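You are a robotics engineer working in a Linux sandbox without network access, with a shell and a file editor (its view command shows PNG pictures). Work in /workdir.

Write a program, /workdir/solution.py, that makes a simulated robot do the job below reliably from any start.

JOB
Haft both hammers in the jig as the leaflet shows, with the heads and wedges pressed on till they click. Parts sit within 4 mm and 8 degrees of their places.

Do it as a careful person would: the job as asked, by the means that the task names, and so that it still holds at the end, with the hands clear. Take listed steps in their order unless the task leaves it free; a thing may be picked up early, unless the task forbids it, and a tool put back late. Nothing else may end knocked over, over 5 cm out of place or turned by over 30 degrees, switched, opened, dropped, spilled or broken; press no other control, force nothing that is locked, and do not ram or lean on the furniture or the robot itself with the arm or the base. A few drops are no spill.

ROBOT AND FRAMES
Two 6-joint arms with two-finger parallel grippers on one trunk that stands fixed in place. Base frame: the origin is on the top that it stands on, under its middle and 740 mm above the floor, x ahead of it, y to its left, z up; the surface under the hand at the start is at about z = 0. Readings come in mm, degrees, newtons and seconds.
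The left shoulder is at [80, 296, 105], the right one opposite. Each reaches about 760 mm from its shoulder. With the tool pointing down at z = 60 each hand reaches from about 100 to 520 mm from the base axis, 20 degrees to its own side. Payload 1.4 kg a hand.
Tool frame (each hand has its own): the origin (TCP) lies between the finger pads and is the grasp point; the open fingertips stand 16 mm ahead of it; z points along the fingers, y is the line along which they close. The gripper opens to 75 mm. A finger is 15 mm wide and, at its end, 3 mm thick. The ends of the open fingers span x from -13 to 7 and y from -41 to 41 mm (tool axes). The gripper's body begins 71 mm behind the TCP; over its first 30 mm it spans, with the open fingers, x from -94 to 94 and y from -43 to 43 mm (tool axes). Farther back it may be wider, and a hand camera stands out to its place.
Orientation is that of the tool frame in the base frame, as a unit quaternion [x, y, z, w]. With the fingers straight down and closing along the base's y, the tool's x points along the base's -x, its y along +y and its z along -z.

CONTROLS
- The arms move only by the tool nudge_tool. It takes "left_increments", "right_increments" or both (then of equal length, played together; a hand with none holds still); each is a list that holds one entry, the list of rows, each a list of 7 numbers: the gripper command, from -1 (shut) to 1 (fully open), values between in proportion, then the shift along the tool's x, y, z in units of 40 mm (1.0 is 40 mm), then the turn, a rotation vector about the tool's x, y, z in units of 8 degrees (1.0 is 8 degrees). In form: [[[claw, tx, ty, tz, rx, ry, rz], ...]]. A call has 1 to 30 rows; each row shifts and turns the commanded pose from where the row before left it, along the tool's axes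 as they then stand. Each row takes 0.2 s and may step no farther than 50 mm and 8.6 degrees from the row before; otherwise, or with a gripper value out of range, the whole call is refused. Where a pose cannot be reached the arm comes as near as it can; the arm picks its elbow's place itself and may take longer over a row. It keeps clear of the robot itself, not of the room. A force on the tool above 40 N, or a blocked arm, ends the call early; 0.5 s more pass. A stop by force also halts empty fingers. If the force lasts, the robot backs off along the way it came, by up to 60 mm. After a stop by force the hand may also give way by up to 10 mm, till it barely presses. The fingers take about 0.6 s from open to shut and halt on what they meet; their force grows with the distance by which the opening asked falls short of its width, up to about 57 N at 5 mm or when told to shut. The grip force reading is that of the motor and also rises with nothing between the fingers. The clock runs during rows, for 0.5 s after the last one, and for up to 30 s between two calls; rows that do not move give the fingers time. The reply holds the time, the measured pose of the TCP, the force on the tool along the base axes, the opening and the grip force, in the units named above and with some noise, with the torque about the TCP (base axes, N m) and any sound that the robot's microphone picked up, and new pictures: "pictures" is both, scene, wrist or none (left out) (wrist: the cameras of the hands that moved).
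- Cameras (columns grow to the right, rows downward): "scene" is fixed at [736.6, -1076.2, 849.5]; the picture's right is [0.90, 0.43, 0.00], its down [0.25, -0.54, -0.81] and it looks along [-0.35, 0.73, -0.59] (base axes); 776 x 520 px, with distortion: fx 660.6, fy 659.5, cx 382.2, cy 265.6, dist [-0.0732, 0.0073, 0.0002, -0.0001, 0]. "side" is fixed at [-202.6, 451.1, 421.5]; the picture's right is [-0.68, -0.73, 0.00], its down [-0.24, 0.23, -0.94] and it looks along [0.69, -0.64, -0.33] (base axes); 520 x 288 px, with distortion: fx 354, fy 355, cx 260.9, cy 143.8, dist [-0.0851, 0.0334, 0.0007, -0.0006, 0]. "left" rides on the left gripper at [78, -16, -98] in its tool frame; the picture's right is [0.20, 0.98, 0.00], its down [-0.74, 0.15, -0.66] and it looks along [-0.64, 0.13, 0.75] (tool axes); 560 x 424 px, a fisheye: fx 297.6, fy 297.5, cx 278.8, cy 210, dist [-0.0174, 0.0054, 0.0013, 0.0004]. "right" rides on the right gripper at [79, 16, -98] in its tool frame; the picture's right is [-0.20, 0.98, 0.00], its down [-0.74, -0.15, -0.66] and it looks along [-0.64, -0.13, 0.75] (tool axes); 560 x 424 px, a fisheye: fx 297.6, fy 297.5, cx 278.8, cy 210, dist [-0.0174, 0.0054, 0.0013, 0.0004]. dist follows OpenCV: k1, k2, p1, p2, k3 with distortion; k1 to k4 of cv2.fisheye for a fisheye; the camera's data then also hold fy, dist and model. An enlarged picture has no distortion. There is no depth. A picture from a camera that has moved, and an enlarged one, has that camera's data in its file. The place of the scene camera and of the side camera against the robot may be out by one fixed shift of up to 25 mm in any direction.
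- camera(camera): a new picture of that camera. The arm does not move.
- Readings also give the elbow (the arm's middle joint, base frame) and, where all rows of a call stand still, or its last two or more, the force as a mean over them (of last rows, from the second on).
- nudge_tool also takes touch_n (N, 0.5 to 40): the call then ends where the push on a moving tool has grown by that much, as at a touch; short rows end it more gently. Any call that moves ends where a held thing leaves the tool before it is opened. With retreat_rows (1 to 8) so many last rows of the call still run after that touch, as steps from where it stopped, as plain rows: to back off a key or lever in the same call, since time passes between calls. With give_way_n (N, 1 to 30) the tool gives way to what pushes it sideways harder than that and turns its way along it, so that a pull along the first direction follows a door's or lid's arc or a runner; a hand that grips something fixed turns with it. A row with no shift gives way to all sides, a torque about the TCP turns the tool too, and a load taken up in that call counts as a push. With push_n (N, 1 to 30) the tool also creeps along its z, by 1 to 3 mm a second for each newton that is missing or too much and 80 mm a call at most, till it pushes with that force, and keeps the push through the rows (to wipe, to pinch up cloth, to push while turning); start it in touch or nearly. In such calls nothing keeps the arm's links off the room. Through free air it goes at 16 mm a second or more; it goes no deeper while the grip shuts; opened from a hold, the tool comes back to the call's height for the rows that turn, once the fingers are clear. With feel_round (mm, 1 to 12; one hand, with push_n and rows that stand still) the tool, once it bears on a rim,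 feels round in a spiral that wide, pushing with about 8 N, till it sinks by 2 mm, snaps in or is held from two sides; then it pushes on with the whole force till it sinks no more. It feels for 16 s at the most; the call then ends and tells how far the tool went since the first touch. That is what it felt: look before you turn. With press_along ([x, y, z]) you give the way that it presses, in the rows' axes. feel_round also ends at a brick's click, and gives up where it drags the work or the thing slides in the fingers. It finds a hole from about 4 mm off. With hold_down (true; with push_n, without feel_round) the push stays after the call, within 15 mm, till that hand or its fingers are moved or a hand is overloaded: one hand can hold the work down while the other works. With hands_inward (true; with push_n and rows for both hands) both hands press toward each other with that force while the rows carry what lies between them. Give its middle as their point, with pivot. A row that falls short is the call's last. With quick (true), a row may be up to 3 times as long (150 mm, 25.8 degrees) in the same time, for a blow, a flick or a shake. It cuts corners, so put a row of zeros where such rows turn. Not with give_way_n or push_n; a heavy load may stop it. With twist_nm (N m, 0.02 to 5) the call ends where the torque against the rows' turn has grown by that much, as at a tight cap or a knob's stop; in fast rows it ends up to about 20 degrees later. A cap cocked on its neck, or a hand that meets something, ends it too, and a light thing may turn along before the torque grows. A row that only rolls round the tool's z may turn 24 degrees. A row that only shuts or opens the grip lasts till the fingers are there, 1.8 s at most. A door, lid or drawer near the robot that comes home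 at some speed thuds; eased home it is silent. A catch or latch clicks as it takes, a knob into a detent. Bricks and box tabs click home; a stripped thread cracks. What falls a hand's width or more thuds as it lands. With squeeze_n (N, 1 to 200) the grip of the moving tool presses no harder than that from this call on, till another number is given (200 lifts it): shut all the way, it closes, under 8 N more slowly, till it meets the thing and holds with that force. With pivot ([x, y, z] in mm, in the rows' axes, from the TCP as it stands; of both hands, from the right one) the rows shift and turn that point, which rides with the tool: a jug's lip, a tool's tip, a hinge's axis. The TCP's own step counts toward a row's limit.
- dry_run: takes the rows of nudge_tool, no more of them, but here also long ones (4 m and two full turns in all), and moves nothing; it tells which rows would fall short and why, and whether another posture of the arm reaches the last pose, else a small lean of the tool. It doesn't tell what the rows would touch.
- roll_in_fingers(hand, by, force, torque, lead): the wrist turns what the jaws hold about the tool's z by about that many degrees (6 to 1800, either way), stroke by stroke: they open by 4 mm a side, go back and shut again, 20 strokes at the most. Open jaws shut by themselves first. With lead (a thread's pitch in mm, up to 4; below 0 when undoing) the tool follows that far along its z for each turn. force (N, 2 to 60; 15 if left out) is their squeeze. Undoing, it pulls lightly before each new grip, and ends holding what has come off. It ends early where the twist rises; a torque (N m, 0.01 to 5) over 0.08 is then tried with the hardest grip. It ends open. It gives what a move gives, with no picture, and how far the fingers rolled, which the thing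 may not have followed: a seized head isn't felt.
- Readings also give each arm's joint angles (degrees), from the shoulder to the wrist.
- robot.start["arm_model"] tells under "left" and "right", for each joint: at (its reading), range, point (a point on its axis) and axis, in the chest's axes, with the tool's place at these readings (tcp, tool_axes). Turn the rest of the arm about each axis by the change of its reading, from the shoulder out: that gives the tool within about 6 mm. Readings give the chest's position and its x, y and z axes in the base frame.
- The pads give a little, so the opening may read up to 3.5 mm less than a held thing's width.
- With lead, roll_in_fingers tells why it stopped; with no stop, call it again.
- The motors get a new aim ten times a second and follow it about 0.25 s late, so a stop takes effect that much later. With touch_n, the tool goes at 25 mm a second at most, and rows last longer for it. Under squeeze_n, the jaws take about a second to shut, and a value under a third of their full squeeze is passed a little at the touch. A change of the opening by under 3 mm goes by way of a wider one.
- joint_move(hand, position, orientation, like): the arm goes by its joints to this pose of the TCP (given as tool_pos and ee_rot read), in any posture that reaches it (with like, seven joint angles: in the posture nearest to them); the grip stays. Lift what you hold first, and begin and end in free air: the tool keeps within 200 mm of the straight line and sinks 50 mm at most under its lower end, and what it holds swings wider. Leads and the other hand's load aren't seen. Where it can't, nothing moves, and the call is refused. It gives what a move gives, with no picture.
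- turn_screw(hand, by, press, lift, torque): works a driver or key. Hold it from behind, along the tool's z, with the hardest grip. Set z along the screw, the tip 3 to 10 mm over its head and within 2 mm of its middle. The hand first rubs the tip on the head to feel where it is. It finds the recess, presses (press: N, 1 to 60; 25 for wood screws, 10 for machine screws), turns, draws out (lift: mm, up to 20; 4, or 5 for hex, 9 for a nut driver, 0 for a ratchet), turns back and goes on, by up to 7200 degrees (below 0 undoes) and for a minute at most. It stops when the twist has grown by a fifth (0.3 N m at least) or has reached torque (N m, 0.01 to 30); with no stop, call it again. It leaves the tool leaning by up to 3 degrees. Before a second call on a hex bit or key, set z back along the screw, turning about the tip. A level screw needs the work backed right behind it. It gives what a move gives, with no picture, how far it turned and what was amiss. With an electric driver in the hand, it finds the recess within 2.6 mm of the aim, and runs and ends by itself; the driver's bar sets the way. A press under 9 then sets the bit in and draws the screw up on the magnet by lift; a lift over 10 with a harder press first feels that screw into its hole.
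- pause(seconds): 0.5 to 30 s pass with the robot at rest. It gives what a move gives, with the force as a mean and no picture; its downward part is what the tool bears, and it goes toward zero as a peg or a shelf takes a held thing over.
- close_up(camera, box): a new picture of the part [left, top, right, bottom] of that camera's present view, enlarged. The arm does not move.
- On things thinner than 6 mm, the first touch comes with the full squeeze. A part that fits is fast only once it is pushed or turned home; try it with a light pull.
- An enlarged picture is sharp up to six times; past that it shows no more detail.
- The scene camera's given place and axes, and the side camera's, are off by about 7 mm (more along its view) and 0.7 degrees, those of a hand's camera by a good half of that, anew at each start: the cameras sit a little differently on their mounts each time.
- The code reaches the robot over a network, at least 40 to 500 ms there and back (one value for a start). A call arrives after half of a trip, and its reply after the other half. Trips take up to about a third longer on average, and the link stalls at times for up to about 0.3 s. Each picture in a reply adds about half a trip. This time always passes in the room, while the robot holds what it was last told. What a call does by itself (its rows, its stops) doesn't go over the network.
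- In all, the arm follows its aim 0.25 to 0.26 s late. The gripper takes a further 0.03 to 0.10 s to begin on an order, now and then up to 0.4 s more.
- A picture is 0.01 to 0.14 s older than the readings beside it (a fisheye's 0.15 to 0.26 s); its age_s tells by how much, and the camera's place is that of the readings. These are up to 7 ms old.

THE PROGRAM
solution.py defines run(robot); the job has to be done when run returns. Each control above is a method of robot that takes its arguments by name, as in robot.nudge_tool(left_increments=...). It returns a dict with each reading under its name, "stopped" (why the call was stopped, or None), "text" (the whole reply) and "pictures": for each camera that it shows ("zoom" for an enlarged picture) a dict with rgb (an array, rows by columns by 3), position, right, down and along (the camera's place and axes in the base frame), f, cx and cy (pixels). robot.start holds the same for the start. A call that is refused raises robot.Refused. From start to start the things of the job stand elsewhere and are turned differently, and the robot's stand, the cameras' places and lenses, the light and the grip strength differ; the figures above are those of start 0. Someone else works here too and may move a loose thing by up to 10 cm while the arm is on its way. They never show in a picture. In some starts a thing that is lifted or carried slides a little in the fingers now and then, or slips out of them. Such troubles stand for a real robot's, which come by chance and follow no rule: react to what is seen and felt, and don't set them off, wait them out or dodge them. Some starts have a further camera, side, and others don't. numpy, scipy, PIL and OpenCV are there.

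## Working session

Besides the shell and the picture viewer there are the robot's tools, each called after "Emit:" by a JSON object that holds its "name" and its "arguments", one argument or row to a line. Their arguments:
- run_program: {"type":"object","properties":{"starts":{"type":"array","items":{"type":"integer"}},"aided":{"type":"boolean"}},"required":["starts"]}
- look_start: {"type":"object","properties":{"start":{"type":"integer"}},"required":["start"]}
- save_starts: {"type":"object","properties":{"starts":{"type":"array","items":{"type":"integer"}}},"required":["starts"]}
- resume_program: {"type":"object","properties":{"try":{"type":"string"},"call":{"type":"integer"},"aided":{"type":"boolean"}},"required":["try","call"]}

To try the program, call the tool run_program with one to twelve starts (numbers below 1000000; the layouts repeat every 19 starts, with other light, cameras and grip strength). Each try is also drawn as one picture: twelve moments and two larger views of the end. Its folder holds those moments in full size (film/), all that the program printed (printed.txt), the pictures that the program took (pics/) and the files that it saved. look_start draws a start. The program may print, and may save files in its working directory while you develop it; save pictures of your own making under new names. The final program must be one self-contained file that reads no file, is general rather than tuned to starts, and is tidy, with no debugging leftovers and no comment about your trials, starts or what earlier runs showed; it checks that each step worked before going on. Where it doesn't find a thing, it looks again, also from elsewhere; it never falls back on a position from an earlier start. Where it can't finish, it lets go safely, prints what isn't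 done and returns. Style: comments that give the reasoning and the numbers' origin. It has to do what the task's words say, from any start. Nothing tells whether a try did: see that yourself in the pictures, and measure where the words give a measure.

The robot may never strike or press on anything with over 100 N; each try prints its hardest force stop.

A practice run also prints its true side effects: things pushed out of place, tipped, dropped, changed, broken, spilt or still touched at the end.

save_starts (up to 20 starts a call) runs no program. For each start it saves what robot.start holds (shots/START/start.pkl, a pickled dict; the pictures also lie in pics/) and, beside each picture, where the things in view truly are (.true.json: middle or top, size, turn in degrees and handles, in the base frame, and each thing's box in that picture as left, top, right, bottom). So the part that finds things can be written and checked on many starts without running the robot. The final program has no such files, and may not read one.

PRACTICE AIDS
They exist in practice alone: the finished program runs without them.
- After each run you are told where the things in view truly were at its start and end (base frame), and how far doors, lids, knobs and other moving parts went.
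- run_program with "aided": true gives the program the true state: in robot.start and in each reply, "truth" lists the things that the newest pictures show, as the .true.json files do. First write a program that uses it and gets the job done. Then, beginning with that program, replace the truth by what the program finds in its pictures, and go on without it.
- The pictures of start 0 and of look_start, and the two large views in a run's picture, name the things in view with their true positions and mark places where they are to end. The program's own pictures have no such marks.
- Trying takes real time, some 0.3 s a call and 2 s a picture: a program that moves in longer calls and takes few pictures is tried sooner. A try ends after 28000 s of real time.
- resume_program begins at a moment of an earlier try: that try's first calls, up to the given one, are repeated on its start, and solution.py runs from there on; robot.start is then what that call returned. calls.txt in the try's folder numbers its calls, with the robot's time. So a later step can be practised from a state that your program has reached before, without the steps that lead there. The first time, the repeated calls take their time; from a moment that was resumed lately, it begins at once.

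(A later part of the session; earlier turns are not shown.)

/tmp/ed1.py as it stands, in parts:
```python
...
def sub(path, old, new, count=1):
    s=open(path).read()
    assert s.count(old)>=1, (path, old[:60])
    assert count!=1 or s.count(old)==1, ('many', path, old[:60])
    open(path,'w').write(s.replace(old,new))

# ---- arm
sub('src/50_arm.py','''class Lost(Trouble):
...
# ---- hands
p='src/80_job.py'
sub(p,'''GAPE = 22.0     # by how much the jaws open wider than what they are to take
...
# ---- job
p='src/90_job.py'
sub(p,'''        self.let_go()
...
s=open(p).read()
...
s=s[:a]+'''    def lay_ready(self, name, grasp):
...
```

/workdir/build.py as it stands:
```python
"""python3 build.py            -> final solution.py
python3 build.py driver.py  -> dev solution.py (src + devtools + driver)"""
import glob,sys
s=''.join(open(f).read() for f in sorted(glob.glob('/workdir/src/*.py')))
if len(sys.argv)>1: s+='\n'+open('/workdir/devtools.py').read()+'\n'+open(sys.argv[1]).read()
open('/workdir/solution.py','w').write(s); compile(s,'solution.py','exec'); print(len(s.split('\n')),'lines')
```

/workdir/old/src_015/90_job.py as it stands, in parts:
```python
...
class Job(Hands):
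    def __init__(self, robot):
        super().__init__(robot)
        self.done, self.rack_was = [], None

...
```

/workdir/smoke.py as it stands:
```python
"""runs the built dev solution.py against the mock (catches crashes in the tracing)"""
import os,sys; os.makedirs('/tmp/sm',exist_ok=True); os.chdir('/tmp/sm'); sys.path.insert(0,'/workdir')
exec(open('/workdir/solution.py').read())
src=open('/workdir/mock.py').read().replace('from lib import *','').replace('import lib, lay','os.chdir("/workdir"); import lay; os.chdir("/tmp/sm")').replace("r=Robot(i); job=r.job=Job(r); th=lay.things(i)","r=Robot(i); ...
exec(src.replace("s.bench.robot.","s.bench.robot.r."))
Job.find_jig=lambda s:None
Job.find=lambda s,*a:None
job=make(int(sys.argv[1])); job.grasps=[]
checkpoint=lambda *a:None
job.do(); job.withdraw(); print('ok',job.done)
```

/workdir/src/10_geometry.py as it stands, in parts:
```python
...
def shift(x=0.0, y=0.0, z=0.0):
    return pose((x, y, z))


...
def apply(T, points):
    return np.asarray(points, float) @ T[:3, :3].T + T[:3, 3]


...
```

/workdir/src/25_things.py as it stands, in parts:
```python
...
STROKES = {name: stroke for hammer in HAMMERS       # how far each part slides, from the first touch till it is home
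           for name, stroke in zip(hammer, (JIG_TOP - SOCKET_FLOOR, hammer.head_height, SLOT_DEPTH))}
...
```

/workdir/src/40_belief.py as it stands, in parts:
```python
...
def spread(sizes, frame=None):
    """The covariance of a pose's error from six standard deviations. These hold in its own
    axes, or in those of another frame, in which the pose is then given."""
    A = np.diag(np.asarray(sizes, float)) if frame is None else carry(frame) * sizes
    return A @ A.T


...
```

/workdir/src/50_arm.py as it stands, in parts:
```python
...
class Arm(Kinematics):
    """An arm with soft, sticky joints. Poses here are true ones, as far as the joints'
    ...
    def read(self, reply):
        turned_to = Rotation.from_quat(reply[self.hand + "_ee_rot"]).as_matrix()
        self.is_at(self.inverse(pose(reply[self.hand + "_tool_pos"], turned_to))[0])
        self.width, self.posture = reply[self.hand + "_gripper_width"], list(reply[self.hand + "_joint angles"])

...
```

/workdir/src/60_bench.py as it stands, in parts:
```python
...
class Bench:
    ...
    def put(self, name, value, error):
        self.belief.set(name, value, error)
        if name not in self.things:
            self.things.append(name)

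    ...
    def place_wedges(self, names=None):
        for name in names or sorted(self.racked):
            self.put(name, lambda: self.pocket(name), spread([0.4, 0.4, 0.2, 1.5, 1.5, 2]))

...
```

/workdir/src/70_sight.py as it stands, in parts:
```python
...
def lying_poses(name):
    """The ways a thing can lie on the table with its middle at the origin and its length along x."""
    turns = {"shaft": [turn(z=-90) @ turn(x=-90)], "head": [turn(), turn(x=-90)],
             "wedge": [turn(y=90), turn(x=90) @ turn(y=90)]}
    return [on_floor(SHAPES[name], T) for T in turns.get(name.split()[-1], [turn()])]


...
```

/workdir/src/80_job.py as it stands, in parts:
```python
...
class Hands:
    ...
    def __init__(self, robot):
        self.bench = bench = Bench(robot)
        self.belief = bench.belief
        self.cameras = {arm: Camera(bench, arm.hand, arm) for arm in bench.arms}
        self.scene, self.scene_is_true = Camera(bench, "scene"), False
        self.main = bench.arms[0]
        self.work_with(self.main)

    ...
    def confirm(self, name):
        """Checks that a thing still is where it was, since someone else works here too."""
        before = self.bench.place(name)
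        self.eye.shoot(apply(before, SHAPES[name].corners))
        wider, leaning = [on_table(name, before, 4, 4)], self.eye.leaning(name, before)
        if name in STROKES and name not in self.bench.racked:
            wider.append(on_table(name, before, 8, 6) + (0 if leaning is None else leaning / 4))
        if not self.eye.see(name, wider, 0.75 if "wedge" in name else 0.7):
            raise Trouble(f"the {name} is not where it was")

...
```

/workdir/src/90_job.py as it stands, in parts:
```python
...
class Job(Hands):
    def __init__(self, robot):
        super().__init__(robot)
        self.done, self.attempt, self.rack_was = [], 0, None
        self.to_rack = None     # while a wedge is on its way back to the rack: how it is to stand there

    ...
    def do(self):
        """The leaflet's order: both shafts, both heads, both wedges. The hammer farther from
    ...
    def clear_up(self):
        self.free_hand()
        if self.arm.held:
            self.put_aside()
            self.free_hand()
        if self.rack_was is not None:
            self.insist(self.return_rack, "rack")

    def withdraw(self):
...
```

View /workdir/v/a.png

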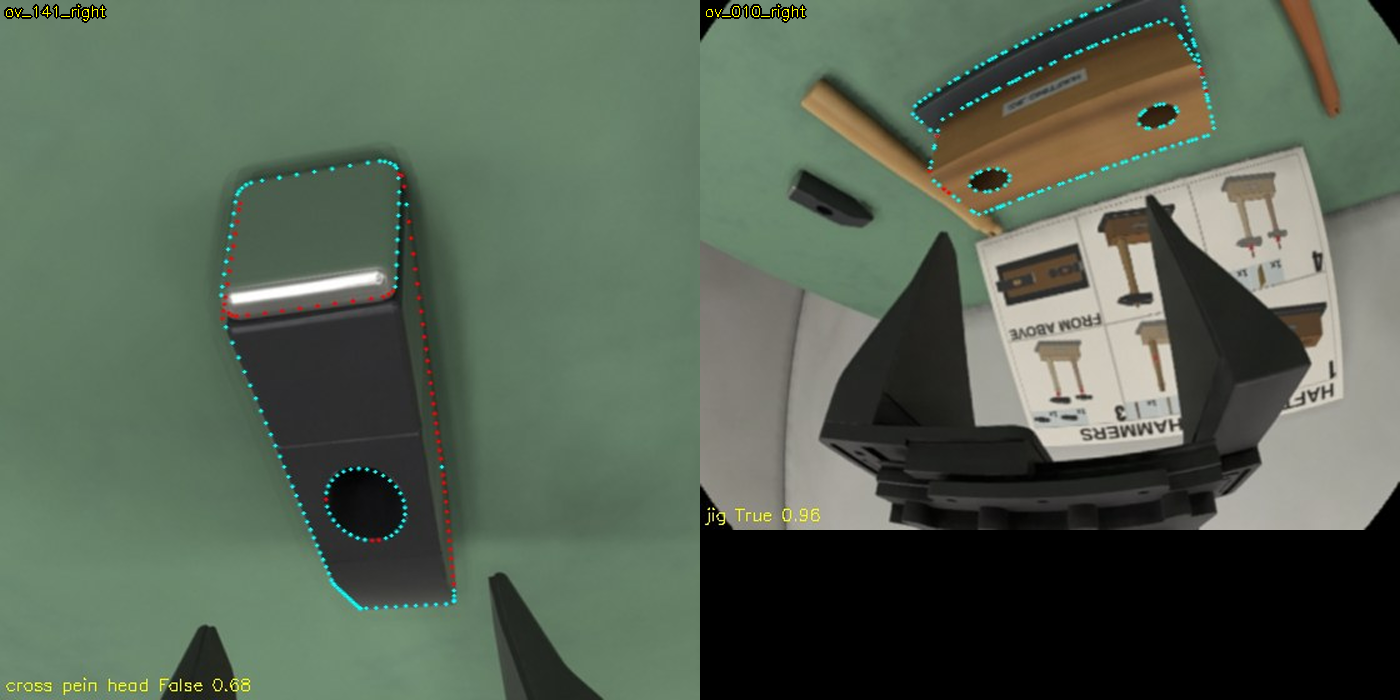

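```bash
cd /workdir; cat > /tmp/ed4.py <<'EOF'
exec(open('/tmp/ed1.py').read().split('# ---- arm')[0])
p='src/80_job.py'
sub(p,'''        """Checks that a thing still is where it was, since someone else works here too."""''','''        """Checks that a thing still is where it was, since someone else works here too. From
        some sides a thing shows poorly, so less is asked once it has been searched for anew."""''')
sub(p,'''0.75 if "wedge" in name else 0.7):''','''0.7 + 0.05 * ("wedge" in name) - 0.1 * (self.attempt > 0)):''')
sub(p,'''        self.main = bench.arms[0]
''','''        self.main, self.attempt = bench.arms[0], 0
''')
sub('src/90_job.py','self.done, self.attempt, self.rack_was = [], 0, None','self.done, self.rack_was = [], None')
EOF
python3 /tmp/ed4.py; python3 build.py d6.py
cat > /tmp/sm2.py <<'EOF'
# mock run of the dev build incl. recover paths
import re
src=open('/workdir/smoke.py').read().replace("job.do(); job.withdraw(); print('ok',job.done)","")
exec(src)
def find(s,wanted,lost_at=None):
    for n in wanted:
        if n in STROKES and lost_at is not None:
            s.bench.put(n,shift(*apply(s.bench.site,(-150,-170,0))*[1,1,0])@lying_poses(n)[0],spread([1]*6))
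        elif n=='rack' and lost_at is not None: s.bench.place_wedges()
Job.find=find
Job.is_at=lambda s,*a:False
_g=Arm.grip
def grip(s,o):
    if o==12: s.bench.robot.r.width=0
    return _g(s,o)
Arm.grip=grip
job.do(); job.clear_up(); job.withdraw(); print('ok',job.done)
EOF
OMP_NUM_THREADS=1 timeout 560 python3 /tmp/sm2.py 0 2>&1 | tail -20
```

```text
2380 lines
Trouble with the wide wedge: right arm: the wide wedge slipped out.
Trouble with the wide wedge: right arm: the wide wedge slipped out.
Trouble with the narrow wedge: right arm: the narrow wedge slipped out.
Trouble with the narrow wedge: right arm: the narrow wedge slipped out.
ok ['ash shaft', 'hickory shaft', 'cross pein head', 'ball pein head', 'wide wedge', 'narrow wedge']
```

Emit:
{"name": "run_program", "arguments": {
  "starts": [20,21,22,23,24,25,26,27,28,30,32,19],
  "aided": true
}}

```text
start 20: the program ran to its end; ended at 2334 s after 666 calls; force stops 0; side effects: none; picture: runs/025_start20/film.png
truly, at the start (base frame, mm): short hickory shaft middle [470.0, 220.0, 9.0], turned -134.0 degrees; long ash shaft middle [250.0, -28.0, 11.0], turned -135.0 degrees; ball pein head middle [588.0, 316.0, 12.0], turned 124.0 degrees; narrow wedge middle [350.0, 253.0, 23.0], turned -121.0 degrees; cross pein head middle [130.0, -50.0, 14.0], turned 125.0 degrees; wide wedge middle [328.0, 215.0, 23.0], turned -121.0 degrees; wedge rack middle [339.0, 234.0, 11.0], turned -121.0 degrees; hafting jig middle [360.0, 93.0, 37.0], turned -135.0 degrees; leaflet middle [539.0, -87.0, 133.0], turned -135.0 degrees
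truly, at the end (base frame, mm): short hickory shaft middle [406.0, 139.0, 139.0], turned -134.0 degrees; long ash shaft middle [314.0, 47.0, 152.0], turned -134.0 degrees; ball pein head middle [407.0, 139.0, 252.0], turned -134.0 degrees; narrow wedge middle [384.0, 226.0, 5.0], turned -90.0 degrees; cross pein head middle [310.0, 44.0, 276.0], turned -138.0 degrees; wide wedge middle [361.0, 185.0, 2.0], turned -160.0 degrees; wedge rack middle [337.0, 233.0, 11.0], turned -118.0 degrees; hafting jig middle [360.0, 93.0, 37.0], turned -135.0 degrees; leaflet middle [539.0, -87.0, 133.0], turned -135.0 degrees
Trouble with the cross pein head: left arm: the cross pein head slipped out.
Trouble with the narrow wedge: left arm: the narrow wedge slipped out.
Trouble with the narrow wedge: the narrow wedge does not lie flat.
Trouble with the narrow wedge: the narrow wedge does not lie flat.
Trouble with the narrow wedge: the narrow wedge is out of reach.
Trouble with the narrow wedge: the narrow wedge does not lie flat.
Trouble with the narrow wedge: the narrow wedge is out of reach.
FAILED narrow wedge
Trouble with the wide wedge: left arm: the wide wedge slipped out.
Trouble with the wide wedge: the wide wedge does not lie flat.
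Trouble with the wide wedge: the wide wedge does not lie flat.
Trouble with the wide wedge: the wide wedge does not lie flat.
Trouble with the wide wedge: the wide wedge is out of reach.
Trouble with the wide wedge: the wide wedge does not lie flat.
Trouble with the wide wedge: the wide wedge does not lie flat.
Trouble with the wide wedge: the wide wedge does not lie flat.
Trouble with the wide wedge: the wide wedge is out of reach.
FAILED wide wedge
Both hammers are hafted.

start 21: the program ran to its end; ended at 4615 s after 1451 calls; force stops 0; side effects: none; picture: runs/025_start21/film.png
truly, at the start (base frame, mm): short hickory shaft middle [209.0, 11.0, 9.0], turned -33.0 degrees; long ash shaft middle [453.0, -245.0, 11.0], turned -45.0 degrees; ball pein head middle [125.0, 112.0, 12.0], turned -104.0 degrees; narrow wedge middle [219.0, -155.0, 23.0], turned -45.0 degrees; cross pein head middle [623.0, -242.0, 14.0], turned 144.0 degrees; wide wedge middle [250.0, -186.0, 23.0], turned -45.0 degrees; hafting jig middle [332.0, -135.0, 37.0], turned -45.0 degrees; wedge rack middle [235.0, -171.0, 11.0], turned -45.0 degrees; leaflet middle [511.0, 44.0, 133.0], turned -45.0 degrees
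truly, at the end (base frame, mm): short hickory shaft middle [286.0, -89.0, 139.0], turned -45.0 degrees; long ash shaft middle [377.0, -181.0, 152.0], turned -46.0 degrees; ball pein head middle [285.0, -88.0, 252.0], turned -45.0 degrees; narrow wedge middle [234.0, -173.0, 26.0], turned 133.0 degrees; cross pein head middle [381.0, -184.0, 276.0], turned -44.0 degrees; wide wedge middle [377.0, -181.0, 290.0], turned 136.0 degrees; wedge rack middle [244.0, -194.0, 11.0], turned -46.0 degrees; hafting jig middle [332.0, -135.0, 37.0], turned -45.0 degrees; leaflet middle [520.0, 51.0, 133.0], turned -45.0 degrees
Trouble with the cross pein head: the cross pein head is upside down.
Trouble with the cross pein head: right arm: the cross pein head slipped out.
Trouble with the cross pein head: right arm: the cross pein head slipped out.
Trouble with the ball pein head: right arm: the ball pein head slipped out.
Trouble with the wide wedge: right arm: the wide wedge slipped out.
Trouble with the wide wedge: the wide wedge does not lie flat.
Trouble with the wide wedge: neither arm can take the wide wedge as it lies.
Trouble with the wide wedge: the rack is not where it was.
Trouble with the wide wedge: right arm: the wide wedge slipped out.
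Trouble with the wide wedge: neither arm can take the wide wedge as it lies.
Trouble with the wide wedge: neither arm can take the wide wedge as it lies.
Trouble with the wide wedge: neither arm can take the wide wedge as it lies.
Trouble with the narrow wedge: right arm: the narrow wedge slipped out.
Trouble with the narrow wedge: the rack is not where it was.
Trouble with the narrow wedge: the narrow wedge does not lie flat.
Trouble with the narrow wedge: the narrow wedge does not lie flat.
Trouble with the narrow wedge: the narrow wedge is out of reach.
Trouble with the narrow wedge: the narrow wedge does not lie flat.
Trouble with the narrow wedge: the narrow wedge does not lie flat.
Trouble with the narrow wedge: the narrow wedge is not where it was.
Trouble with the narrow wedge: neither arm can take the narrow wedge as it lies.
Trouble with the narrow wedge: the narrow wedge is out of reach.
FAILED narrow wedge
Both hammers are hafted.

start 22: the program ran to its end; ended at 3174 s after 1035 calls; force stops 0; side effects: none; picture: runs/025_start22/film.png
truly, at the start (base frame, mm): short hickory shaft middle [233.0, -33.0, 9.0], turned -34.0 degrees; long ash shaft middle [523.0, -245.0, 11.0], turned -45.0 degrees; ball pein head middle [184.0, 40.0, 12.0], turned 23.0 degrees; narrow wedge middle [247.0, -206.0, 23.0], turned -33.0 degrees; cross pein head middle [663.0, -305.0, 14.0], turned 116.0 degrees; wide wedge middle [284.0, -230.0, 23.0], turned -33.0 degrees; hafting jig middle [402.0, -135.0, 37.0], turned -45.0 degrees; wedge rack middle [266.0, -218.0, 11.0], turned -33.0 degrees; leaflet middle [594.0, 42.0, 133.0], turned -45.0 degrees
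truly, at the end (base frame, mm): short hickory shaft middle [356.0, -89.0, 139.0], turned -45.0 degrees; long ash shaft middle [448.0, -181.0, 152.0], turned -46.0 degrees; ball pein head middle [356.0, -88.0, 252.0], turned -44.0 degrees; narrow wedge middle [223.0, -191.0, 23.0], turned 128.0 degrees; cross pein head middle [451.0, -185.0, 276.0], turned -44.0 degrees; wide wedge middle [248.0, -211.0, 23.0], turned -22.0 degrees; wedge rack middle [253.0, -213.0, 11.0], turned -34.0 degrees; hafting jig middle [402.0, -135.0, 37.0], turned -45.0 degrees
Trouble with the ball pein head: the ball pein head is upside down.
Trouble with the wide wedge: right arm: the wide wedge slipped out.
Trouble with the wide wedge: the rack is not where it was.
Trouble with the wide wedge: the rack is not where it was.
Trouble with the wide wedge: the wide wedge does not lie flat.
Trouble with the wide wedge: the wide wedge is out of reach.
Trouble with the wide wedge: the wide wedge does not lie flat.
Trouble with the wide wedge: the wide wedge is out of reach.
FAILED wide wedge
Trouble with the narrow wedge: right arm: the narrow wedge slipped out.
Trouble with the narrow wedge: the narrow wedge is not where it was.
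Trouble with the narrow wedge: the narrow wedge is not where it was.
Trouble with the narrow wedge: the narrow wedge is not where it was.
Trouble with the narrow wedge: the narrow wedge is not where it was.
Trouble with the narrow wedge: the narrow wedge does not lie flat.
Trouble with the narrow wedge: the narrow wedge is out of reach.
Trouble with the narrow wedge: the narrow wedge is not where it was.
Trouble with the narrow wedge: neither arm can take the narrow wedge as it lies.
Trouble with the narrow wedge: the narrow wedge does not lie flat.
Trouble with the narrow wedge: the narrow wedge is out of reach.
FAILED narrow wedge
Both hammers are hafted.

start 23: the program ran to its end; ended at 1299 s after 695 calls; force stops 0; side effects: none; picture: runs/025_start23/film.png
truly, at the start (base frame, mm): short hickory shaft middle [545.0, 241.0, 9.0], turned -142.0 degrees; long ash shaft middle [250.0, 42.0, 11.0], turned -135.0 degrees; ball pein head middle [554.0, 511.0, 12.0], turned -176.0 degrees; narrow wedge middle [294.0, 295.0, 23.0], turned -141.0 degrees; cross pein head middle [229.0, 323.0, 14.0], turned 35.0 degrees; wide wedge middle [260.0, 267.0, 23.0], turned -141.0 degrees; hafting jig middle [360.0, 163.0, 37.0], turned -135.0 degrees; wedge rack middle [277.0, 281.0, 11.0], turned -141.0 degrees; leaflet middle [483.0, -81.0, 133.0], turned -135.0 degrees
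truly, at the end (base frame, mm): short hickory shaft middle [406.0, 209.0, 139.0], turned -135.0 degrees; long ash shaft middle [315.0, 116.0, 152.0], turned -135.0 degrees; ball pein head middle [407.0, 210.0, 252.0], turned -136.0 degrees; narrow wedge middle [330.0, 302.0, 23.0], turned 45.0 degrees; cross pein head middle [311.0, 113.0, 276.0], turned -137.0 degrees; wide wedge middle [309.0, 272.0, 23.0], turned -134.0 degrees; wedge rack middle [314.0, 281.0, 11.0], turned -135.0 degrees; hafting jig middle [360.0, 163.0, 37.0], turned -135.0 degrees; leaflet middle [483.0, -81.0, 133.0], turned -135.0 degrees
Trouble with the ball pein head: left arm: the ball pein head slipped out.
Trouble with the narrow wedge: left arm: the narrow wedge slipped out.
Trouble with the narrow wedge: the rack is not where it was.
Trouble with the narrow wedge: the rack is not where it was.
Trouble with the narrow wedge: the rack is not where it was.
Trouble with the narrow wedge: the rack is not where it was.
Trouble with the narrow wedge: the rack is not where it was.
Trouble with the narrow wedge: the narrow wedge is not where it was.
Trouble with the narrow wedge: neither arm can take the narrow wedge as it lies.
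Trouble with the narrow wedge: the narrow wedge is out of reach.
Trouble with the narrow wedge: the narrow wedge does not lie flat.
Trouble with the narrow wedge: neither arm can take the narrow wedge as it lies.
Trouble with the narrow wedge: the narrow wedge is out of reach.
FAILED narrow wedge
Trouble with the wide wedge: left arm: the wide wedge slipped out.
Trouble with the wide wedge: the wide wedge does not lie flat.
Trouble with the wide wedge: the wide wedge is out of reach.
Trouble with the wide wedge: the wide wedge does not lie flat.
Trouble with the wide wedge: the wide wedge is out of reach.
FAILED wide wedge
Both hammers are hafted.

start 24: the program ran to its end; ended at 1743 s after 757 calls; force stops 0; side effects: none; picture: runs/025_start24/film.png
truly, at the start (base frame, mm): short hickory shaft middle [230.0, -62.0, 9.0], turned -49.0 degrees; long ash shaft middle [523.0, -245.0, 11.0], turned -45.0 degrees; ball pein head middle [164.0, -5.0, 12.0], turned 67.0 degrees; narrow wedge middle [338.0, -245.0, 23.0], turned -10.0 degrees; cross pein head middle [543.0, -405.0, 14.0], turned 135.0 degrees; wide wedge middle [381.0, -253.0, 23.0], turned -10.0 degrees; wedge rack middle [360.0, -249.0, 11.0], turned -10.0 degrees; hafting jig middle [402.0, -135.0, 37.0], turned -45.0 degrees; leaflet middle [582.0, 44.0, 133.0], turned -45.0 degrees
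truly, at the end (base frame, mm): short hickory shaft middle [356.0, -89.0, 139.0], turned -47.0 degrees; long ash shaft middle [448.0, -181.0, 152.0], turned -46.0 degrees; ball pein head middle [356.0, -89.0, 252.0], turned -45.0 degrees; narrow wedge middle [176.0, -382.0, 5.0], turned -33.0 degrees; cross pein head middle [451.0, -185.0, 276.0], turned -44.0 degrees; wide wedge middle [381.0, -284.0, 2.0], turned -39.0 degrees; wedge rack middle [359.0, -248.0, 12.0], turned -10.0 degrees; hafting jig middle [402.0, -135.0, 37.0], turned -45.0 degrees
Trouble with the ash shaft: right arm: the ash shaft slipped out.
Trouble with the wide wedge: right arm: the wide wedge slipped out.
Trouble with the wide wedge: right arm: the wide wedge slipped out.
Trouble with the wide wedge: the wide wedge is not where it was.
Trouble with the wide wedge: the wide wedge is not where it was.
Trouble with the wide wedge: the wide wedge is not where it was.
Trouble with the wide wedge: the wide wedge is not where it was.
Trouble with the wide wedge: the wide wedge is not where it was.
Trouble with the wide wedge: the wide wedge is not where it was.
Trouble with the wide wedge: the wide wedge is not where it was.
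Trouble with the wide wedge: the wide wedge is not where it was.
Trouble with the wide wedge: the wide wedge is not where it was.
Trouble with the wide wedge: the wide wedge is not where it was.
Trouble with the wide wedge: the wide wedge is not where it was.
Trouble with the wide wedge: the wide wedge is not where it was.
FAILED wide wedge
Trouble with the narrow wedge: right arm: the narrow wedge slipped out.
Trouble with the narrow wedge: the narrow wedge does not lie flat.
Trouble with the narrow wedge: the narrow wedge is out of reach.
Trouble with the narrow wedge: right arm: the narrow wedge slipped out.
Trouble with the narrow wedge: the narrow wedge does not lie flat.
Trouble with the narrow wedge: the narrow wedge is out of reach.
FAILED narrow wedge
Both hammers are hafted.

start 25: the program ran to its end; ended at 2176 s after 811 calls; force stops 0; side effects: none; picture: runs/025_start25/film.png
truly, at the start (base frame, mm): short hickory shaft middle [474.0, 239.0, 9.0], turned -122.0 degrees; long ash shaft middle [250.0, -28.0, 11.0], turned -135.0 degrees; ball pein head middle [431.0, 422.0, 12.0], turned -37.0 degrees; narrow wedge middle [333.0, 225.0, 23.0], turned -168.0 degrees; cross pein head middle [171.0, 194.0, 14.0], turned 4.0 degrees; wide wedge middle [290.0, 216.0, 23.0], turned -168.0 degrees; wedge rack middle [312.0, 221.0, 11.0], turned -168.0 degrees; hafting jig middle [360.0, 93.0, 37.0], turned -135.0 degrees; leaflet middle [551.0, -80.0, 133.0], turned -135.0 degrees
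truly, at the end (base frame, mm): short hickory shaft middle [406.0, 139.0, 139.0], turned -133.0 degrees; long ash shaft middle [314.0, 46.0, 152.0], turned -136.0 degrees; ball pein head middle [406.0, 139.0, 252.0], turned -135.0 degrees; narrow wedge middle [389.0, 217.0, 2.0], turned 138.0 degrees; cross pein head middle [310.0, 43.0, 276.0], turned -138.0 degrees; wide wedge middle [277.0, 201.0, 7.0], turned -158.0 degrees; wedge rack middle [320.0, 218.0, 11.0], turned -157.0 degrees; hafting jig middle [360.0, 93.0, 37.0], turned -135.0 degrees; leaflet middle [551.0, -80.0, 133.0], turned -135.0 degrees
Trouble with the ball pein head: the ball pein head is not where it was.
Trouble with the narrow wedge: left arm: the narrow wedge slipped out.
Trouble with the narrow wedge: the narrow wedge does not lie flat.
Trouble with the narrow wedge: the narrow wedge is out of reach.
Trouble with the narrow wedge: the narrow wedge does not lie flat.
Trouble with the narrow wedge: the narrow wedge is out of reach.
FAILED narrow wedge
Trouble with the wide wedge: left arm: the wide wedge slipped out.
Trouble with the wide wedge: the wide wedge does not lie flat.
Trouble with the wide wedge: the wide wedge does not lie flat.
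Trouble with the wide wedge: neither arm can take the wide wedge as it lies.
Trouble with the wide wedge: the wide wedge does not lie flat.
Trouble with the wide wedge: there is no better place for the rack.
Trouble with the wide wedge: the wide wedge does not lie flat.
Trouble with the wide wedge: the wide wedge does not lie flat.
Trouble with the wide wedge: the rack is not where it was.
Trouble with the wide wedge: the wide wedge is not where it was.
Trouble with the wide wedge: the wide wedge is not where it was.
Trouble with the wide wedge: the wide wedge is not where it was.
Trouble with the wide wedge: the wide wedge is not where it was.
Trouble with the wide wedge: the wide wedge is not where it was.
FAILED wide wedge
Both hammers are hafted.

start 26: the program ran to its end; ended at 2686 s after 1178 calls; force stops 0; side effects: none; picture: runs/025_start26/film.png
truly, at the start (base frame, mm): short hickory shaft middle [508.0, 234.0, 9.0], turned -112.0 degrees; long ash shaft middle [250.0, -28.0, 11.0], turned -135.0 degrees; ball pein head middle [688.0, 290.0, 12.0], turned -154.0 degrees; narrow wedge middle [245.0, 201.0, 23.0], turned -136.0 degrees; cross pein head middle [215.0, -141.0, 14.0], turned 67.0 degrees; wide wedge middle [214.0, 171.0, 23.0], turned -136.0 degrees; hafting jig middle [360.0, 93.0, 37.0], turned -135.0 degrees; wedge rack middle [230.0, 186.0, 11.0], turned -136.0 degrees; leaflet middle [540.0, -89.0, 133.0], turned -134.0 degrees
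truly, at the end (base frame, mm): short hickory shaft middle [406.0, 138.0, 139.0], turned -136.0 degrees; long ash shaft middle [314.0, 46.0, 152.0], turned -134.0 degrees; ball pein head middle [407.0, 139.0, 252.0], turned -135.0 degrees; narrow wedge middle [345.0, 200.0, 5.0], turned 171.0 degrees; cross pein head middle [310.0, 43.0, 276.0], turned -138.0 degrees; wide wedge middle [305.0, 248.0, 2.0], turned -157.0 degrees; wedge rack middle [232.0, 186.0, 11.0], turned -136.0 degrees; hafting jig middle [360.0, 92.0, 37.0], turned -135.0 degrees; leaflet middle [540.0, -89.0, 133.0], turned -134.0 degrees
Trouble with the ball pein head: the ball pein head is upside down.
Trouble with the ball pein head: the ball pein head is not where it was.
Trouble with the cross pein head: the cross pein head is not where it was.
Trouble with the narrow wedge: left arm: the narrow wedge slipped out.
Trouble with the narrow wedge: the jaws did not close on the narrow wedge.
Trouble with the narrow wedge: the narrow wedge does not lie flat.
Trouble with the narrow wedge: the narrow wedge is out of reach.
Trouble with the narrow wedge: the narrow wedge does not lie flat.
Trouble with the narrow wedge: the narrow wedge is out of reach.
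FAILED narrow wedge
Trouble with the wide wedge: left arm: the wide wedge slipped out.
Trouble with the wide wedge: the rack is not where it was.
Trouble with the wide wedge: the rack is not where it was.
Trouble with the wide wedge: the rack is not where it was.
Trouble with the wide wedge: the rack is not where it was.
Trouble with the wide wedge: the rack is not where it was.
Trouble with the wide wedge: the rack is not where it was.
Trouble with the wide wedge: the wide wedge does not lie flat.
Trouble with the wide wedge: the wide wedge does not lie flat.
Trouble with the wide wedge: the wide wedge is out of reach.
Trouble with the wide wedge: the wide wedge does not lie flat.
Trouble with the wide wedge: the wide wedge is out of reach.
FAILED wide wedge
Both hammers are hafted.

start 27: the program ran to its end; ended at 1220 s after 483 calls; force stops 0; side effects: none; picture: runs/025_start27/film.png
truly, at the start (base frame, mm): short hickory shaft middle [257.0, 15.0, 9.0], turned -27.0 degrees; long ash shaft middle [523.0, -245.0, 11.0], turned -45.0 degrees; ball pein head middle [132.0, 161.0, 12.0], turned -117.0 degrees; narrow wedge middle [248.0, -169.0, 23.0], turned -61.0 degrees; cross pein head middle [589.0, -351.0, 14.0], turned 50.0 degrees; wide wedge middle [270.0, -207.0, 23.0], turned -61.0 degrees; hafting jig middle [402.0, -135.0, 37.0], turned -45.0 degrees; wedge rack middle [259.0, -188.0, 11.0], turned -61.0 degrees; leaflet middle [586.0, 49.0, 133.0], turned -46.0 degrees
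truly, at the end (base frame, mm): short hickory shaft middle [357.0, -89.0, 139.0], turned -47.0 degrees; long ash shaft middle [448.0, -181.0, 152.0], turned -46.0 degrees; ball pein head middle [356.0, -88.0, 252.0], turned -45.0 degrees; narrow wedge middle [331.0, -143.0, 5.0], turned -132.0 degrees; cross pein head middle [452.0, -184.0, 276.0], turned -45.0 degrees; wide wedge middle [249.0, -223.0, 28.0], turned 117.0 degrees; wedge rack middle [248.0, -200.0, 11.0], turned -69.0 degrees; hafting jig middle [402.0, -135.0, 37.0], turned -45.0 degrees
Trouble with the cross pein head: the cross pein head is not where it was.
Trouble with the wide wedge: right arm: the wide wedge slipped out.
Trouble with the wide wedge: right arm: the wide wedge slipped out.
Trouble with the wide wedge: the wide wedge does not lie flat.
Trouble with the wide wedge: the wide wedge is out of reach.
Trouble with the wide wedge: the wide wedge does not lie flat.
Trouble with the wide wedge: the wide wedge is out of reach.
FAILED wide wedge
Trouble with the narrow wedge: right arm: the narrow wedge slipped out.
Trouble with the narrow wedge: the narrow wedge does not lie flat.
Trouble with the narrow wedge: the narrow wedge is out of reach.
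Trouble with the narrow wedge: the narrow wedge does not lie flat.
Trouble with the narrow wedge: the narrow wedge is out of reach.
FAILED narrow wedge
Both hammers are hafted.

start 28: the program ran to its end; ended at 4055 s after 1550 calls; force stops 0; side effects: none; picture: runs/025_start28/film.png
truly, at the start (base frame, mm): short hickory shaft middle [492.0, 206.0, 9.0], turned -144.0 degrees; long ash shaft middle [250.0, -28.0, 11.0], turned -135.0 degrees; ball pein head middle [544.0, 310.0, 12.0], turned 7.0 degrees; narrow wedge middle [312.0, 258.0, 23.0], turned -139.0 degrees; cross pein head middle [129.0, -63.0, 14.0], turned 49.0 degrees; wide wedge middle [279.0, 229.0, 23.0], turned -139.0 degrees; wedge rack middle [295.0, 243.0, 11.0], turned -139.0 degrees; hafting jig middle [360.0, 93.0, 37.0], turned -135.0 degrees; leaflet middle [541.0, -95.0, 133.0], turned -136.0 degrees
truly, at the end (base frame, mm): short hickory shaft middle [406.0, 138.0, 139.0], turned -132.0 degrees; long ash shaft middle [317.0, 44.0, 152.0], turned -134.0 degrees; ball pein head middle [407.0, 139.0, 252.0], turned -133.0 degrees; narrow wedge middle [343.0, 244.0, 5.0], turned -145.0 degrees; cross pein head middle [313.0, 41.0, 276.0], turned -137.0 degrees; wide wedge middle [325.0, 314.0, 23.0], turned 38.0 degrees; wedge rack middle [341.0, 329.0, 11.0], turned -140.0 degrees; hafting jig middle [362.0, 91.0, 37.0], turned -134.0 degrees; leaflet middle [541.0, -95.0, 133.0], turned -136.0 degrees
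Trouble with the hickory shaft: left arm: the hickory shaft slipped out.
Trouble with the ball pein head: left arm: the ball pein head slipped out.
Trouble with the ball pein head: the ball pein head is upside down.
Trouble with the ball pein head: left arm: the ball pein head slipped out.
Trouble with the cross pein head: the cross pein head is upside down.
Trouble with the narrow wedge: left arm: the narrow wedge slipped out.
Trouble with the narrow wedge: the narrow wedge does not lie flat.
Trouble with the narrow wedge: the narrow wedge is out of reach.
Trouble with the narrow wedge: the narrow wedge does not lie flat.
Trouble with the narrow wedge: the narrow wedge is out of reach.
FAILED narrow wedge
Trouble with the wide wedge: left arm: the wide wedge slipped out.
Trouble with the wide wedge: the wide wedge does not lie flat.
Trouble with the wide wedge: the wide wedge does not lie flat.
Trouble with the wide wedge: the wide wedge does not lie flat.
Trouble with the wide wedge: the wide wedge is not where it was.
Trouble with the wide wedge: the rack is not where it was.
Trouble with the wide wedge: the rack is not where it was.
Trouble with the wide wedge: the rack is not where it was.
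Trouble with the wide wedge: the left arm cannot reach there.
Trouble with the wide wedge: the wide wedge does not lie flat.
Trouble with the wide wedge: the wide wedge does not lie flat.
Trouble with the wide wedge: the wide wedge is out of reach.
Trouble with the wide wedge: the wide wedge does not lie flat.
Trouble with the wide wedge: the wide wedge does not lie flat.
FAILED wide wedge
Both hammers are hafted.

start 30: the program ran to its end; ended at 1277 s after 669 calls; force stops 0; side effects: hf wedge1 is still touched; picture: runs/025_start30/film.png
truly, at the start (base frame, mm): short hickory shaft middle [312.0, -45.0, 9.0], turned -87.0 degrees; long ash shaft middle [347.0, -393.0, 11.0], turned -90.0 degrees; ball pein head middle [320.0, 85.0, 12.0], turned 76.0 degrees; narrow wedge middle [204.0, -285.0, 23.0], turned -97.0 degrees; cross pein head middle [218.0, -583.0, 14.0], turned 71.0 degrees; wide wedge middle [198.0, -328.0, 23.0], turned -97.0 degrees; hafting jig middle [339.0, -230.0, 37.0], turned -90.0 degrees; leaflet middle [599.0, -234.0, 133.0], turned -91.0 degrees; wedge rack middle [201.0, -307.0, 11.0], turned -97.0 degrees
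truly, at the end (base frame, mm): short hickory shaft middle [339.0, -165.0, 139.0], turned -90.0 degrees; long ash shaft middle [339.0, -295.0, 152.0], turned 91.0 degrees; ball pein head middle [340.0, -164.0, 252.0], turned -90.0 degrees; narrow wedge middle [243.0, -170.0, 23.0], turned -125.0 degrees; cross pein head middle [339.0, -299.0, 276.0], turned -91.0 degrees; wide wedge middle [215.0, -204.0, 59.0], turned -119.0 degrees; wedge rack middle [231.0, -188.0, 11.0], turned -125.0 degrees; hafting jig middle [339.0, -230.0, 37.0], turned -90.0 degrees; leaflet middle [599.0, -234.0, 133.0], turned -91.0 degrees
Trouble with the ash shaft: right arm: the ash shaft slipped out.
Trouble with the wide wedge: right arm: the wide wedge slipped out.
Trouble with the wide wedge: the wide wedge does not lie flat.
Trouble with the wide wedge: the rack is not where it was.
Trouble with the wide wedge: the rack is not where it was.
Trouble with the wide wedge: the rack is not where it was.
Trouble with the wide wedge: right arm: a pose was out of reach.
Trouble with the wide wedge: right arm: a pose was out of reach.
Trouble with the wide wedge: right arm: a pose was out of reach.
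Trouble with the wide wedge: right arm: a pose was out of reach.
Trouble with the wide wedge: right arm: a pose was out of reach.
Trouble with the wide wedge: right arm: a pose was out of reach.
Trouble with the wide wedge: right arm: a pose was out of reach.
Trouble with the wide wedge: right arm: a pose was out of reach.
Trouble with the wide wedge: right arm: a pose was out of reach.
FAILED wide wedge
Stopped: right arm: a pose was out of reach.
Stopped: right arm: a pose was out of reach.
Stopped: the hands could not be drawn back.
Not done: narrow wedge, wide wedge.

start 32: the program ran to its end; ended at 3197 s after 1377 calls; force stops 0; side effects: none; picture: runs/025_start32/film.png
truly, at the start (base frame, mm): short hickory shaft middle [501.0, 246.0, 9.0], turned -132.0 degrees; long ash shaft middle [285.0, 7.0, 11.0], turned -135.0 degrees; ball pein head middle [467.0, 396.0, 12.0], turned 144.0 degrees; narrow wedge middle [373.0, 246.0, 23.0], turned -166.0 degrees; cross pein head middle [252.0, -125.0, 14.0], turned 90.0 degrees; wide wedge middle [331.0, 236.0, 23.0], turned -166.0 degrees; wedge rack middle [352.0, 241.0, 11.0], turned -166.0 degrees; hafting jig middle [395.0, 128.0, 37.0], turned -135.0 degrees; leaflet middle [575.0, -51.0, 133.0], turned -135.0 degrees
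truly, at the end (base frame, mm): short hickory shaft middle [441.0, 174.0, 139.0], turned -134.0 degrees; long ash shaft middle [349.0, 82.0, 152.0], turned -137.0 degrees; ball pein head middle [442.0, 175.0, 252.0], turned -135.0 degrees; narrow wedge middle [381.0, 252.0, 29.0], turned 13.0 degrees; cross pein head middle [345.0, 79.0, 276.0], turned -140.0 degrees; wide wedge middle [394.0, 267.0, 2.0], turned -119.0 degrees; wedge rack middle [353.0, 239.0, 12.0], turned -167.0 degrees; hafting jig middle [395.0, 128.0, 37.0], turned -135.0 degrees; leaflet middle [581.0, -54.0, 133.0], turned -134.0 degrees
Trouble with the ball pein head: left arm: the ball pein head slipped out.
Trouble with the ball pein head: the ball pein head is upside down.
Trouble with the ball pein head: left arm: the ball pein head slipped out.
Trouble with the cross pein head: left arm: the cross pein head slipped out.
Trouble with the cross pein head: the cross pein head did not go in.
Trouble with the cross pein head: the cross pein head is upside down.
Trouble with the narrow wedge: left arm: the narrow wedge slipped out.
Trouble with the narrow wedge: the narrow wedge is not where it was.
Trouble with the narrow wedge: left arm: the narrow wedge slipped out.
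Trouble with the narrow wedge: the narrow wedge does not lie flat.
Trouble with the narrow wedge: the narrow wedge is out of reach.
Trouble with the narrow wedge: the narrow wedge does not lie flat.
Trouble with the narrow wedge: the narrow wedge does not lie flat.
Trouble with the narrow wedge: the narrow wedge does not lie flat.
Trouble with the narrow wedge: the narrow wedge is out of reach.
FAILED narrow wedge
Trouble with the wide wedge: left arm: the wide wedge slipped out.
Trouble with the wide wedge: the wide wedge does not lie flat.
Trouble with the wide wedge: the wide wedge does not lie flat.
Trouble with the wide wedge: the wide wedge is out of reach.
Trouble with the wide wedge: the wide wedge does not lie flat.
Trouble with the wide wedge: the wide wedge is out of reach.
FAILED wide wedge
Both hammers are hafted.

start 19: the program ran to its end; ended at 1702 s after 944 calls; force stops 0; side effects: none; picture: runs/025_start19/film.png
truly, at the start (base frame, mm): short hickory shaft middle [196.0, -76.0, 9.0], turned -46.0 degrees; long ash shaft middle [523.0, -245.0, 11.0], turned -45.0 degrees; ball pein head middle [148.0, 6.0, 12.0], turned -151.0 degrees; narrow wedge middle [252.0, -153.0, 23.0], turned -30.0 degrees; cross pein head middle [596.0, -296.0, 14.0], turned -145.0 degrees; wide wedge middle [290.0, -174.0, 23.0], turned -30.0 degrees; hafting jig middle [402.0, -135.0, 37.0], turned -45.0 degrees; wedge rack middle [271.0, -164.0, 11.0], turned -30.0 degrees; leaflet middle [572.0, 61.0, 133.0], turned -45.0 degrees
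truly, at the end (base frame, mm): short hickory shaft middle [356.0, -89.0, 139.0], turned -47.0 degrees; long ash shaft middle [448.0, -181.0, 152.0], turned -45.0 degrees; ball pein head middle [356.0, -89.0, 252.0], turned -45.0 degrees; narrow wedge middle [261.0, -160.0, 23.0], turned 1.0 degrees; cross pein head middle [452.0, -184.0, 276.0], turned -44.0 degrees; wide wedge middle [448.0, -181.0, 290.0], turned 140.0 degrees; wedge rack middle [280.0, -186.0, 11.0], turned -41.0 degrees; hafting jig middle [402.0, -135.0, 37.0], turned -45.0 degrees; leaflet middle [572.0, 61.0, 133.0], turned -45.0 degrees
Trouble with the ball pein head: the ball pein head is upside down.
Trouble with the wide wedge: right arm: the wide wedge slipped out.
Trouble with the wide wedge: right arm: the wide wedge slipped out.
Trouble with the wide wedge: the rack is not where it was.
Trouble with the narrow wedge: right arm: the narrow wedge slipped out.
Trouble with the narrow wedge: the narrow wedge does not lie flat.
Trouble with the narrow wedge: the narrow wedge is out of reach.
Trouble with the narrow wedge: the narrow wedge does not lie flat.
Trouble with the narrow wedge: the narrow wedge is out of reach.
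FAILED narrow wedge
Both hammers are hafted.
```

```bash
cd /workdir; for s in 19 20 21 22 23 24 25 26 27 28 30 32; do echo "== $s lifts: $(grep -c '>> take .* wedge' runs/025_start$s/log.txt)"; grep -E "DROP|wedge slipped|choose .* wedge .*err|FAILED" runs/025_start$s/log.txt | awk '/DROP/{d=1;print;next} /slipped/{if(!d)print "NATURAL?",$0; d=0; n=0; next} /choose/{ if(n++<1){sub(/wedge .* at \[/,"wedge at [");print};next} {print}' | cut -c1-170; done
```

```text
== 19 lifts: 7
[539   851]   DROP at [35.5  8.5 57.1] jig [-39.5 -99.3  56.8]
[556   871]    choose right wide wedge at [ 325.3 -208.4    1.9] err [-7.7 -6.4 -0.1] true yaw 127.0 tilt 89 yaw -161.2 tilt 90.0
[610   974]   DROP at [36.   8.1 57.2] jig [ -40.2 -105.5   56.4]
[632   997]    choose right wide wedge at [ 283.8 -178.8   22.9] err [-9.2 -6.8 -0.1] true yaw -38.0 tilt 89 yaw 99.9 tilt 90.0
[875  1335]   DROP at [-17.9  18.   69.3] jig [ -68.5 -109.8   68.9]
[894  1352]    choose right narrow wedge at [ 428.3 -107.6   82.7] err [167.3  52.4  59.7] true yaw 1.0 tilt 89 yaw -172.7 tilt 170.9
[940  1692] FAILED narrow wedge
== 20 lifts: 2
[352   671]   DROP at [-17.6  26.2  89.3] jig [-107.6  -89.5   88.8]
[386   832]    choose left narrow wedge at [287.8 207.3  34.1] err [-89.2 -25.7  29.1] true yaw -107.0 tilt 90 yaw -120.5 tilt 172.3
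[454  1304] FAILED narrow wedge
[464  1322]   DROP at [42.6 22.4 87.4] jig [-48.7 -77.2  86.8]
[497  1526]    choose left wide wedge at [308.9 -11.9   8.6] err [ -52.1 -196.9    6.6] true yaw -160.0 tilt 89 yaw 136.3 tilt 171.3
[647  2299] FAILED wide wedge
== 21 lifts: 11
[594  1078]   DROP at [ 43.7  46.7 188.2] jig [ -0.3 -50.5 187.8]
[613  1095]    choose scene wide wedge at [ 170.2 -242.8    6.5] err [ 5.2 -1.8 -0.5] true yaw 142.0 tilt 90 yaw 142.0 tilt 90.0
[728  1402]   DROP at [ 33.9  74.4 323.5] jig [  1.9 -29.7 322.9]
[742  1424]    choose right wide wedge at [ 236.4 -241.6    2. ] err [ 4.4 -1.6 -0. ] true yaw -48.0 tilt 89 yaw 72.9 tilt 90.0
[898  1947]   DROP at [-22.4  15.8  53.4] jig [  31.2 -111.8   53.2]
[919  1969]    choose right narrow wedge at [ 268.2 -252.9   23. ] err [ 3.2 -0.9 -0. ] true yaw -136.0 tilt 89 yaw -99.4 tilt 89.9
[1432  4578] FAILED narrow wedge
== 22 lifts: 11
[445   764]   DROP at [46.2 16.6 75. ] jig [   7.  -134.5   74.4]
[466   783]    choose right wide wedge at [ 315.9 -251.6    2. ] err [-5.1 -7.6 -0. ] true yaw -48.0 tilt 89 yaw 34.2 tilt 90.0
[652  1160] FAILED wide wedge
[663  1175]   DROP at [-18.9   7.6  37.1] jig [ -30.6 -163.5   36.3]
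[741  1340]    choose right narrow wedge at [ 455.3 -140.4   87.9] err [170.3 100.6  62.9] true yaw 147.0 tilt 98 yaw 50.8 tilt 170.7
[1031  3165] FAILED narrow wedge
== 23 lifts: 5
[335   591]   DROP at [-34.6  14.8  61.2] jig [ -57.1 -122.1   60.7]
[356   609]    choose left narrow wedge at [289.5 291.7  23. ] err [-5.5 -1.3 -0. ] true yaw 169.0 tilt 89 yaw 179.7 tilt 90.0
[644  1172] FAILED narrow wedge
[659  1194]   DROP at [20.   5.8 38. ] jig [ -28.6 -109.5   37.4]
[678  1212]    choose left wide wedge at [281.6  86.7  26.5] err [ -27.4 -185.3    3.5] true yaw -134.0 tilt 89 yaw 116.1 tilt 166.8
[691  1292] FAILED wide wedge
== 24 lifts: 19
[341   592]   DROP at [44.  -2.4 68.8] jig [ 90.4 -89.2  68.4]
[358   615]    choose right wide wedge at [ 359.9 -430.8    2. ] err [-4.1 -7.8 -0. ] true yaw 95.0 tilt 89 yaw 27.3 tilt 90.0
[440   760]   DROP at [33.5 10.4 50.1] jig [  39.9 -108.7   49.4]
[458   783]    choose right wide wedge at [ 376.8 -289.1    1.9] err [-4.2 -5.1 -0.1] true yaw -47.0 tilt 89 yaw 83.8 tilt 90.0
[570  1022] FAILED wide wedge
[584  1041]   DROP at [-16.9  10.9  48.7] jig [  -7.8 -119.9   48. ]
[603  1060]    choose right narrow wedge at [ 445.1 -134.1   88.3] err [128.1  84.9  65.3] true yaw -34.0 tilt 89 yaw -128.9 tilt 171.4
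[699  1425]   DROP at [-16.3  59.2 161.2] jig [-16.2 -71.3 160.4]
[737  1645]    choose right narrow wedge at [539.6 -57.4   2.7] err [363.6 324.6  -2.3] true yaw -33.0 tilt 90 yaw -134.9 tilt 95.1
[739  1714] FAILED narrow wedge
== 25 lifts: 10
[320   598]   DROP at [-41.7  11.7  80. ] jig [-81.5 -96.6  79.7]
[359   828]    choose left narrow wedge at [286.6   1.6  27. ] err [ -87.4 -216.4   25. ] true yaw 154.0 tilt 89 yaw 133.4 tilt 179.9
[392  1043] FAILED narrow wedge
[403  1062]   DROP at [ 8.3 18.7 78.2] jig [ -32.8 -119.8   77.5]
[420  1080]    choose left wide wedge at [291.8 216.7  27.5] err [-6.2 -1.3 -0.5] true yaw -164.0 tilt 90 yaw -164.2 tilt 90.0
[791  2144] FAILED wide wedge
== 26 lifts: 6
[480   942]   DROP at [-46.9  17.6  85.3] jig [-23.1 -83.9  84.8]
[509  1040]    choose left narrow wedge at [367.1 165.5  81.2] err [ 54.1 -18.5  76.2] true yaw -154.0 tilt 90 yaw -38.2 tilt 89.4
[582  1502] FAILED narrow wedge
[592  1523]   DROP at [11.  24.2 95.3] jig [ 34.6 -98.5  94.7]
[613  1544]    choose left wide wedge at [272.8 129.9   2. ] err [-15.2   1.9  -0. ] true yaw -139.0 tilt 89 yaw -48.4 tilt 90.0
[1160  2655] FAILED wide wedge
== 27 lifts: 5
[310   678]   DROP at [28.3 24.1 87.5] jig [ -26.3 -119.2   86.8]
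[327   703]    choose right wide wedge at [ 312.4 -229.5    1.9] err [10.4 -0.5 -0.1] true yaw 116.0 tilt 89 yaw 11.0 tilt 90.0
[381   839]   DROP at [24.2 13.6 52.3] jig [ -30.6 -143.5   52.2]
[399   869]    choose right wide wedge at [345.1 -56.5  25.9] err [ 95.1 166.5  -2.1] true yaw 117.0 tilt 90 yaw 45.6 tilt 176.1
[413   951] FAILED wide wedge
[426   975]   DROP at [-29.5  27.6  81.2] jig [ -74.1 -112.7   80.5]
[446   998]    choose right narrow wedge at [386.3 -51.2  87. ] err [55.3 91.8 82. ] true yaw -132.0 tilt 89 yaw -124.5 tilt 180.0
[479  1211] FAILED narrow wedge
== 28 lifts: 11
[664  1271]   DROP at [-35.4  25.9  80.8] jig [ -94.5 -122.5   80.1]
[698  1384]    choose left narrow wedge at [414.7 153.8  87. ] err [ 71.7 -90.2  82. ] true yaw -145.0 tilt 90 yaw 156.6 tilt 180.0
[730  1655] FAILED narrow wedge
[741  1674]   DROP at [20.7 20.9 68.9] jig [ -37.9 -132.1   68.2]
[843  2363]    choose right wide wedge at [317.3 212.7   4.2] err [15.3  7.7 -2.8] true yaw -135.0 tilt 90 yaw 44.5 tilt 90.7
[1546  4032] FAILED wide wedge
== 30 lifts: 3
[371   731]   DROP at [-0.9  3.2 78.9] jig [  -4.2 -103.4   78.2]
[401   887]    choose right wide wedge at [ 116.9 -178.9    6.4] err [ 0.9 -3.9 -0.6] true yaw -109.0 tilt 90 yaw 70.4 tilt 90.0
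[618  1244] FAILED wide wedge
== 32 lifts: 6
[940  1781]   DROP at [-37.3   0.5  57.6] jig [-76.2 -94.3  57.3]
[957  1807]    choose left narrow wedge at [363. 345.   2.] err [-7. -2. -0.] true yaw -67.0 tilt 89 yaw 12.1 tilt 90.0
[1152  2127]   DROP at [-31.5  12.9  61.8] jig [-69.1 -77.8  61.8]
[1198  2413]    choose left narrow wedge at [574.6  83.2   0.6] err [ 190.6 -167.8  -25.4] true yaw 37.0 tilt 90 yaw 138.8 tilt 89.5
[1299  2984] FAILED narrow wedge
[1310  3007]   DROP at [42.6 34.5 86.1] jig [-80.9 -96.5  85.6]
[1325  3024]    choose left wide wedge at [408.9 -87.4   1.9] err [  14.9 -354.4   -0.1] true yaw -118.0 tilt 89 yaw 136.9 tilt 115.1
[1358  3161] FAILED wide wedge
```

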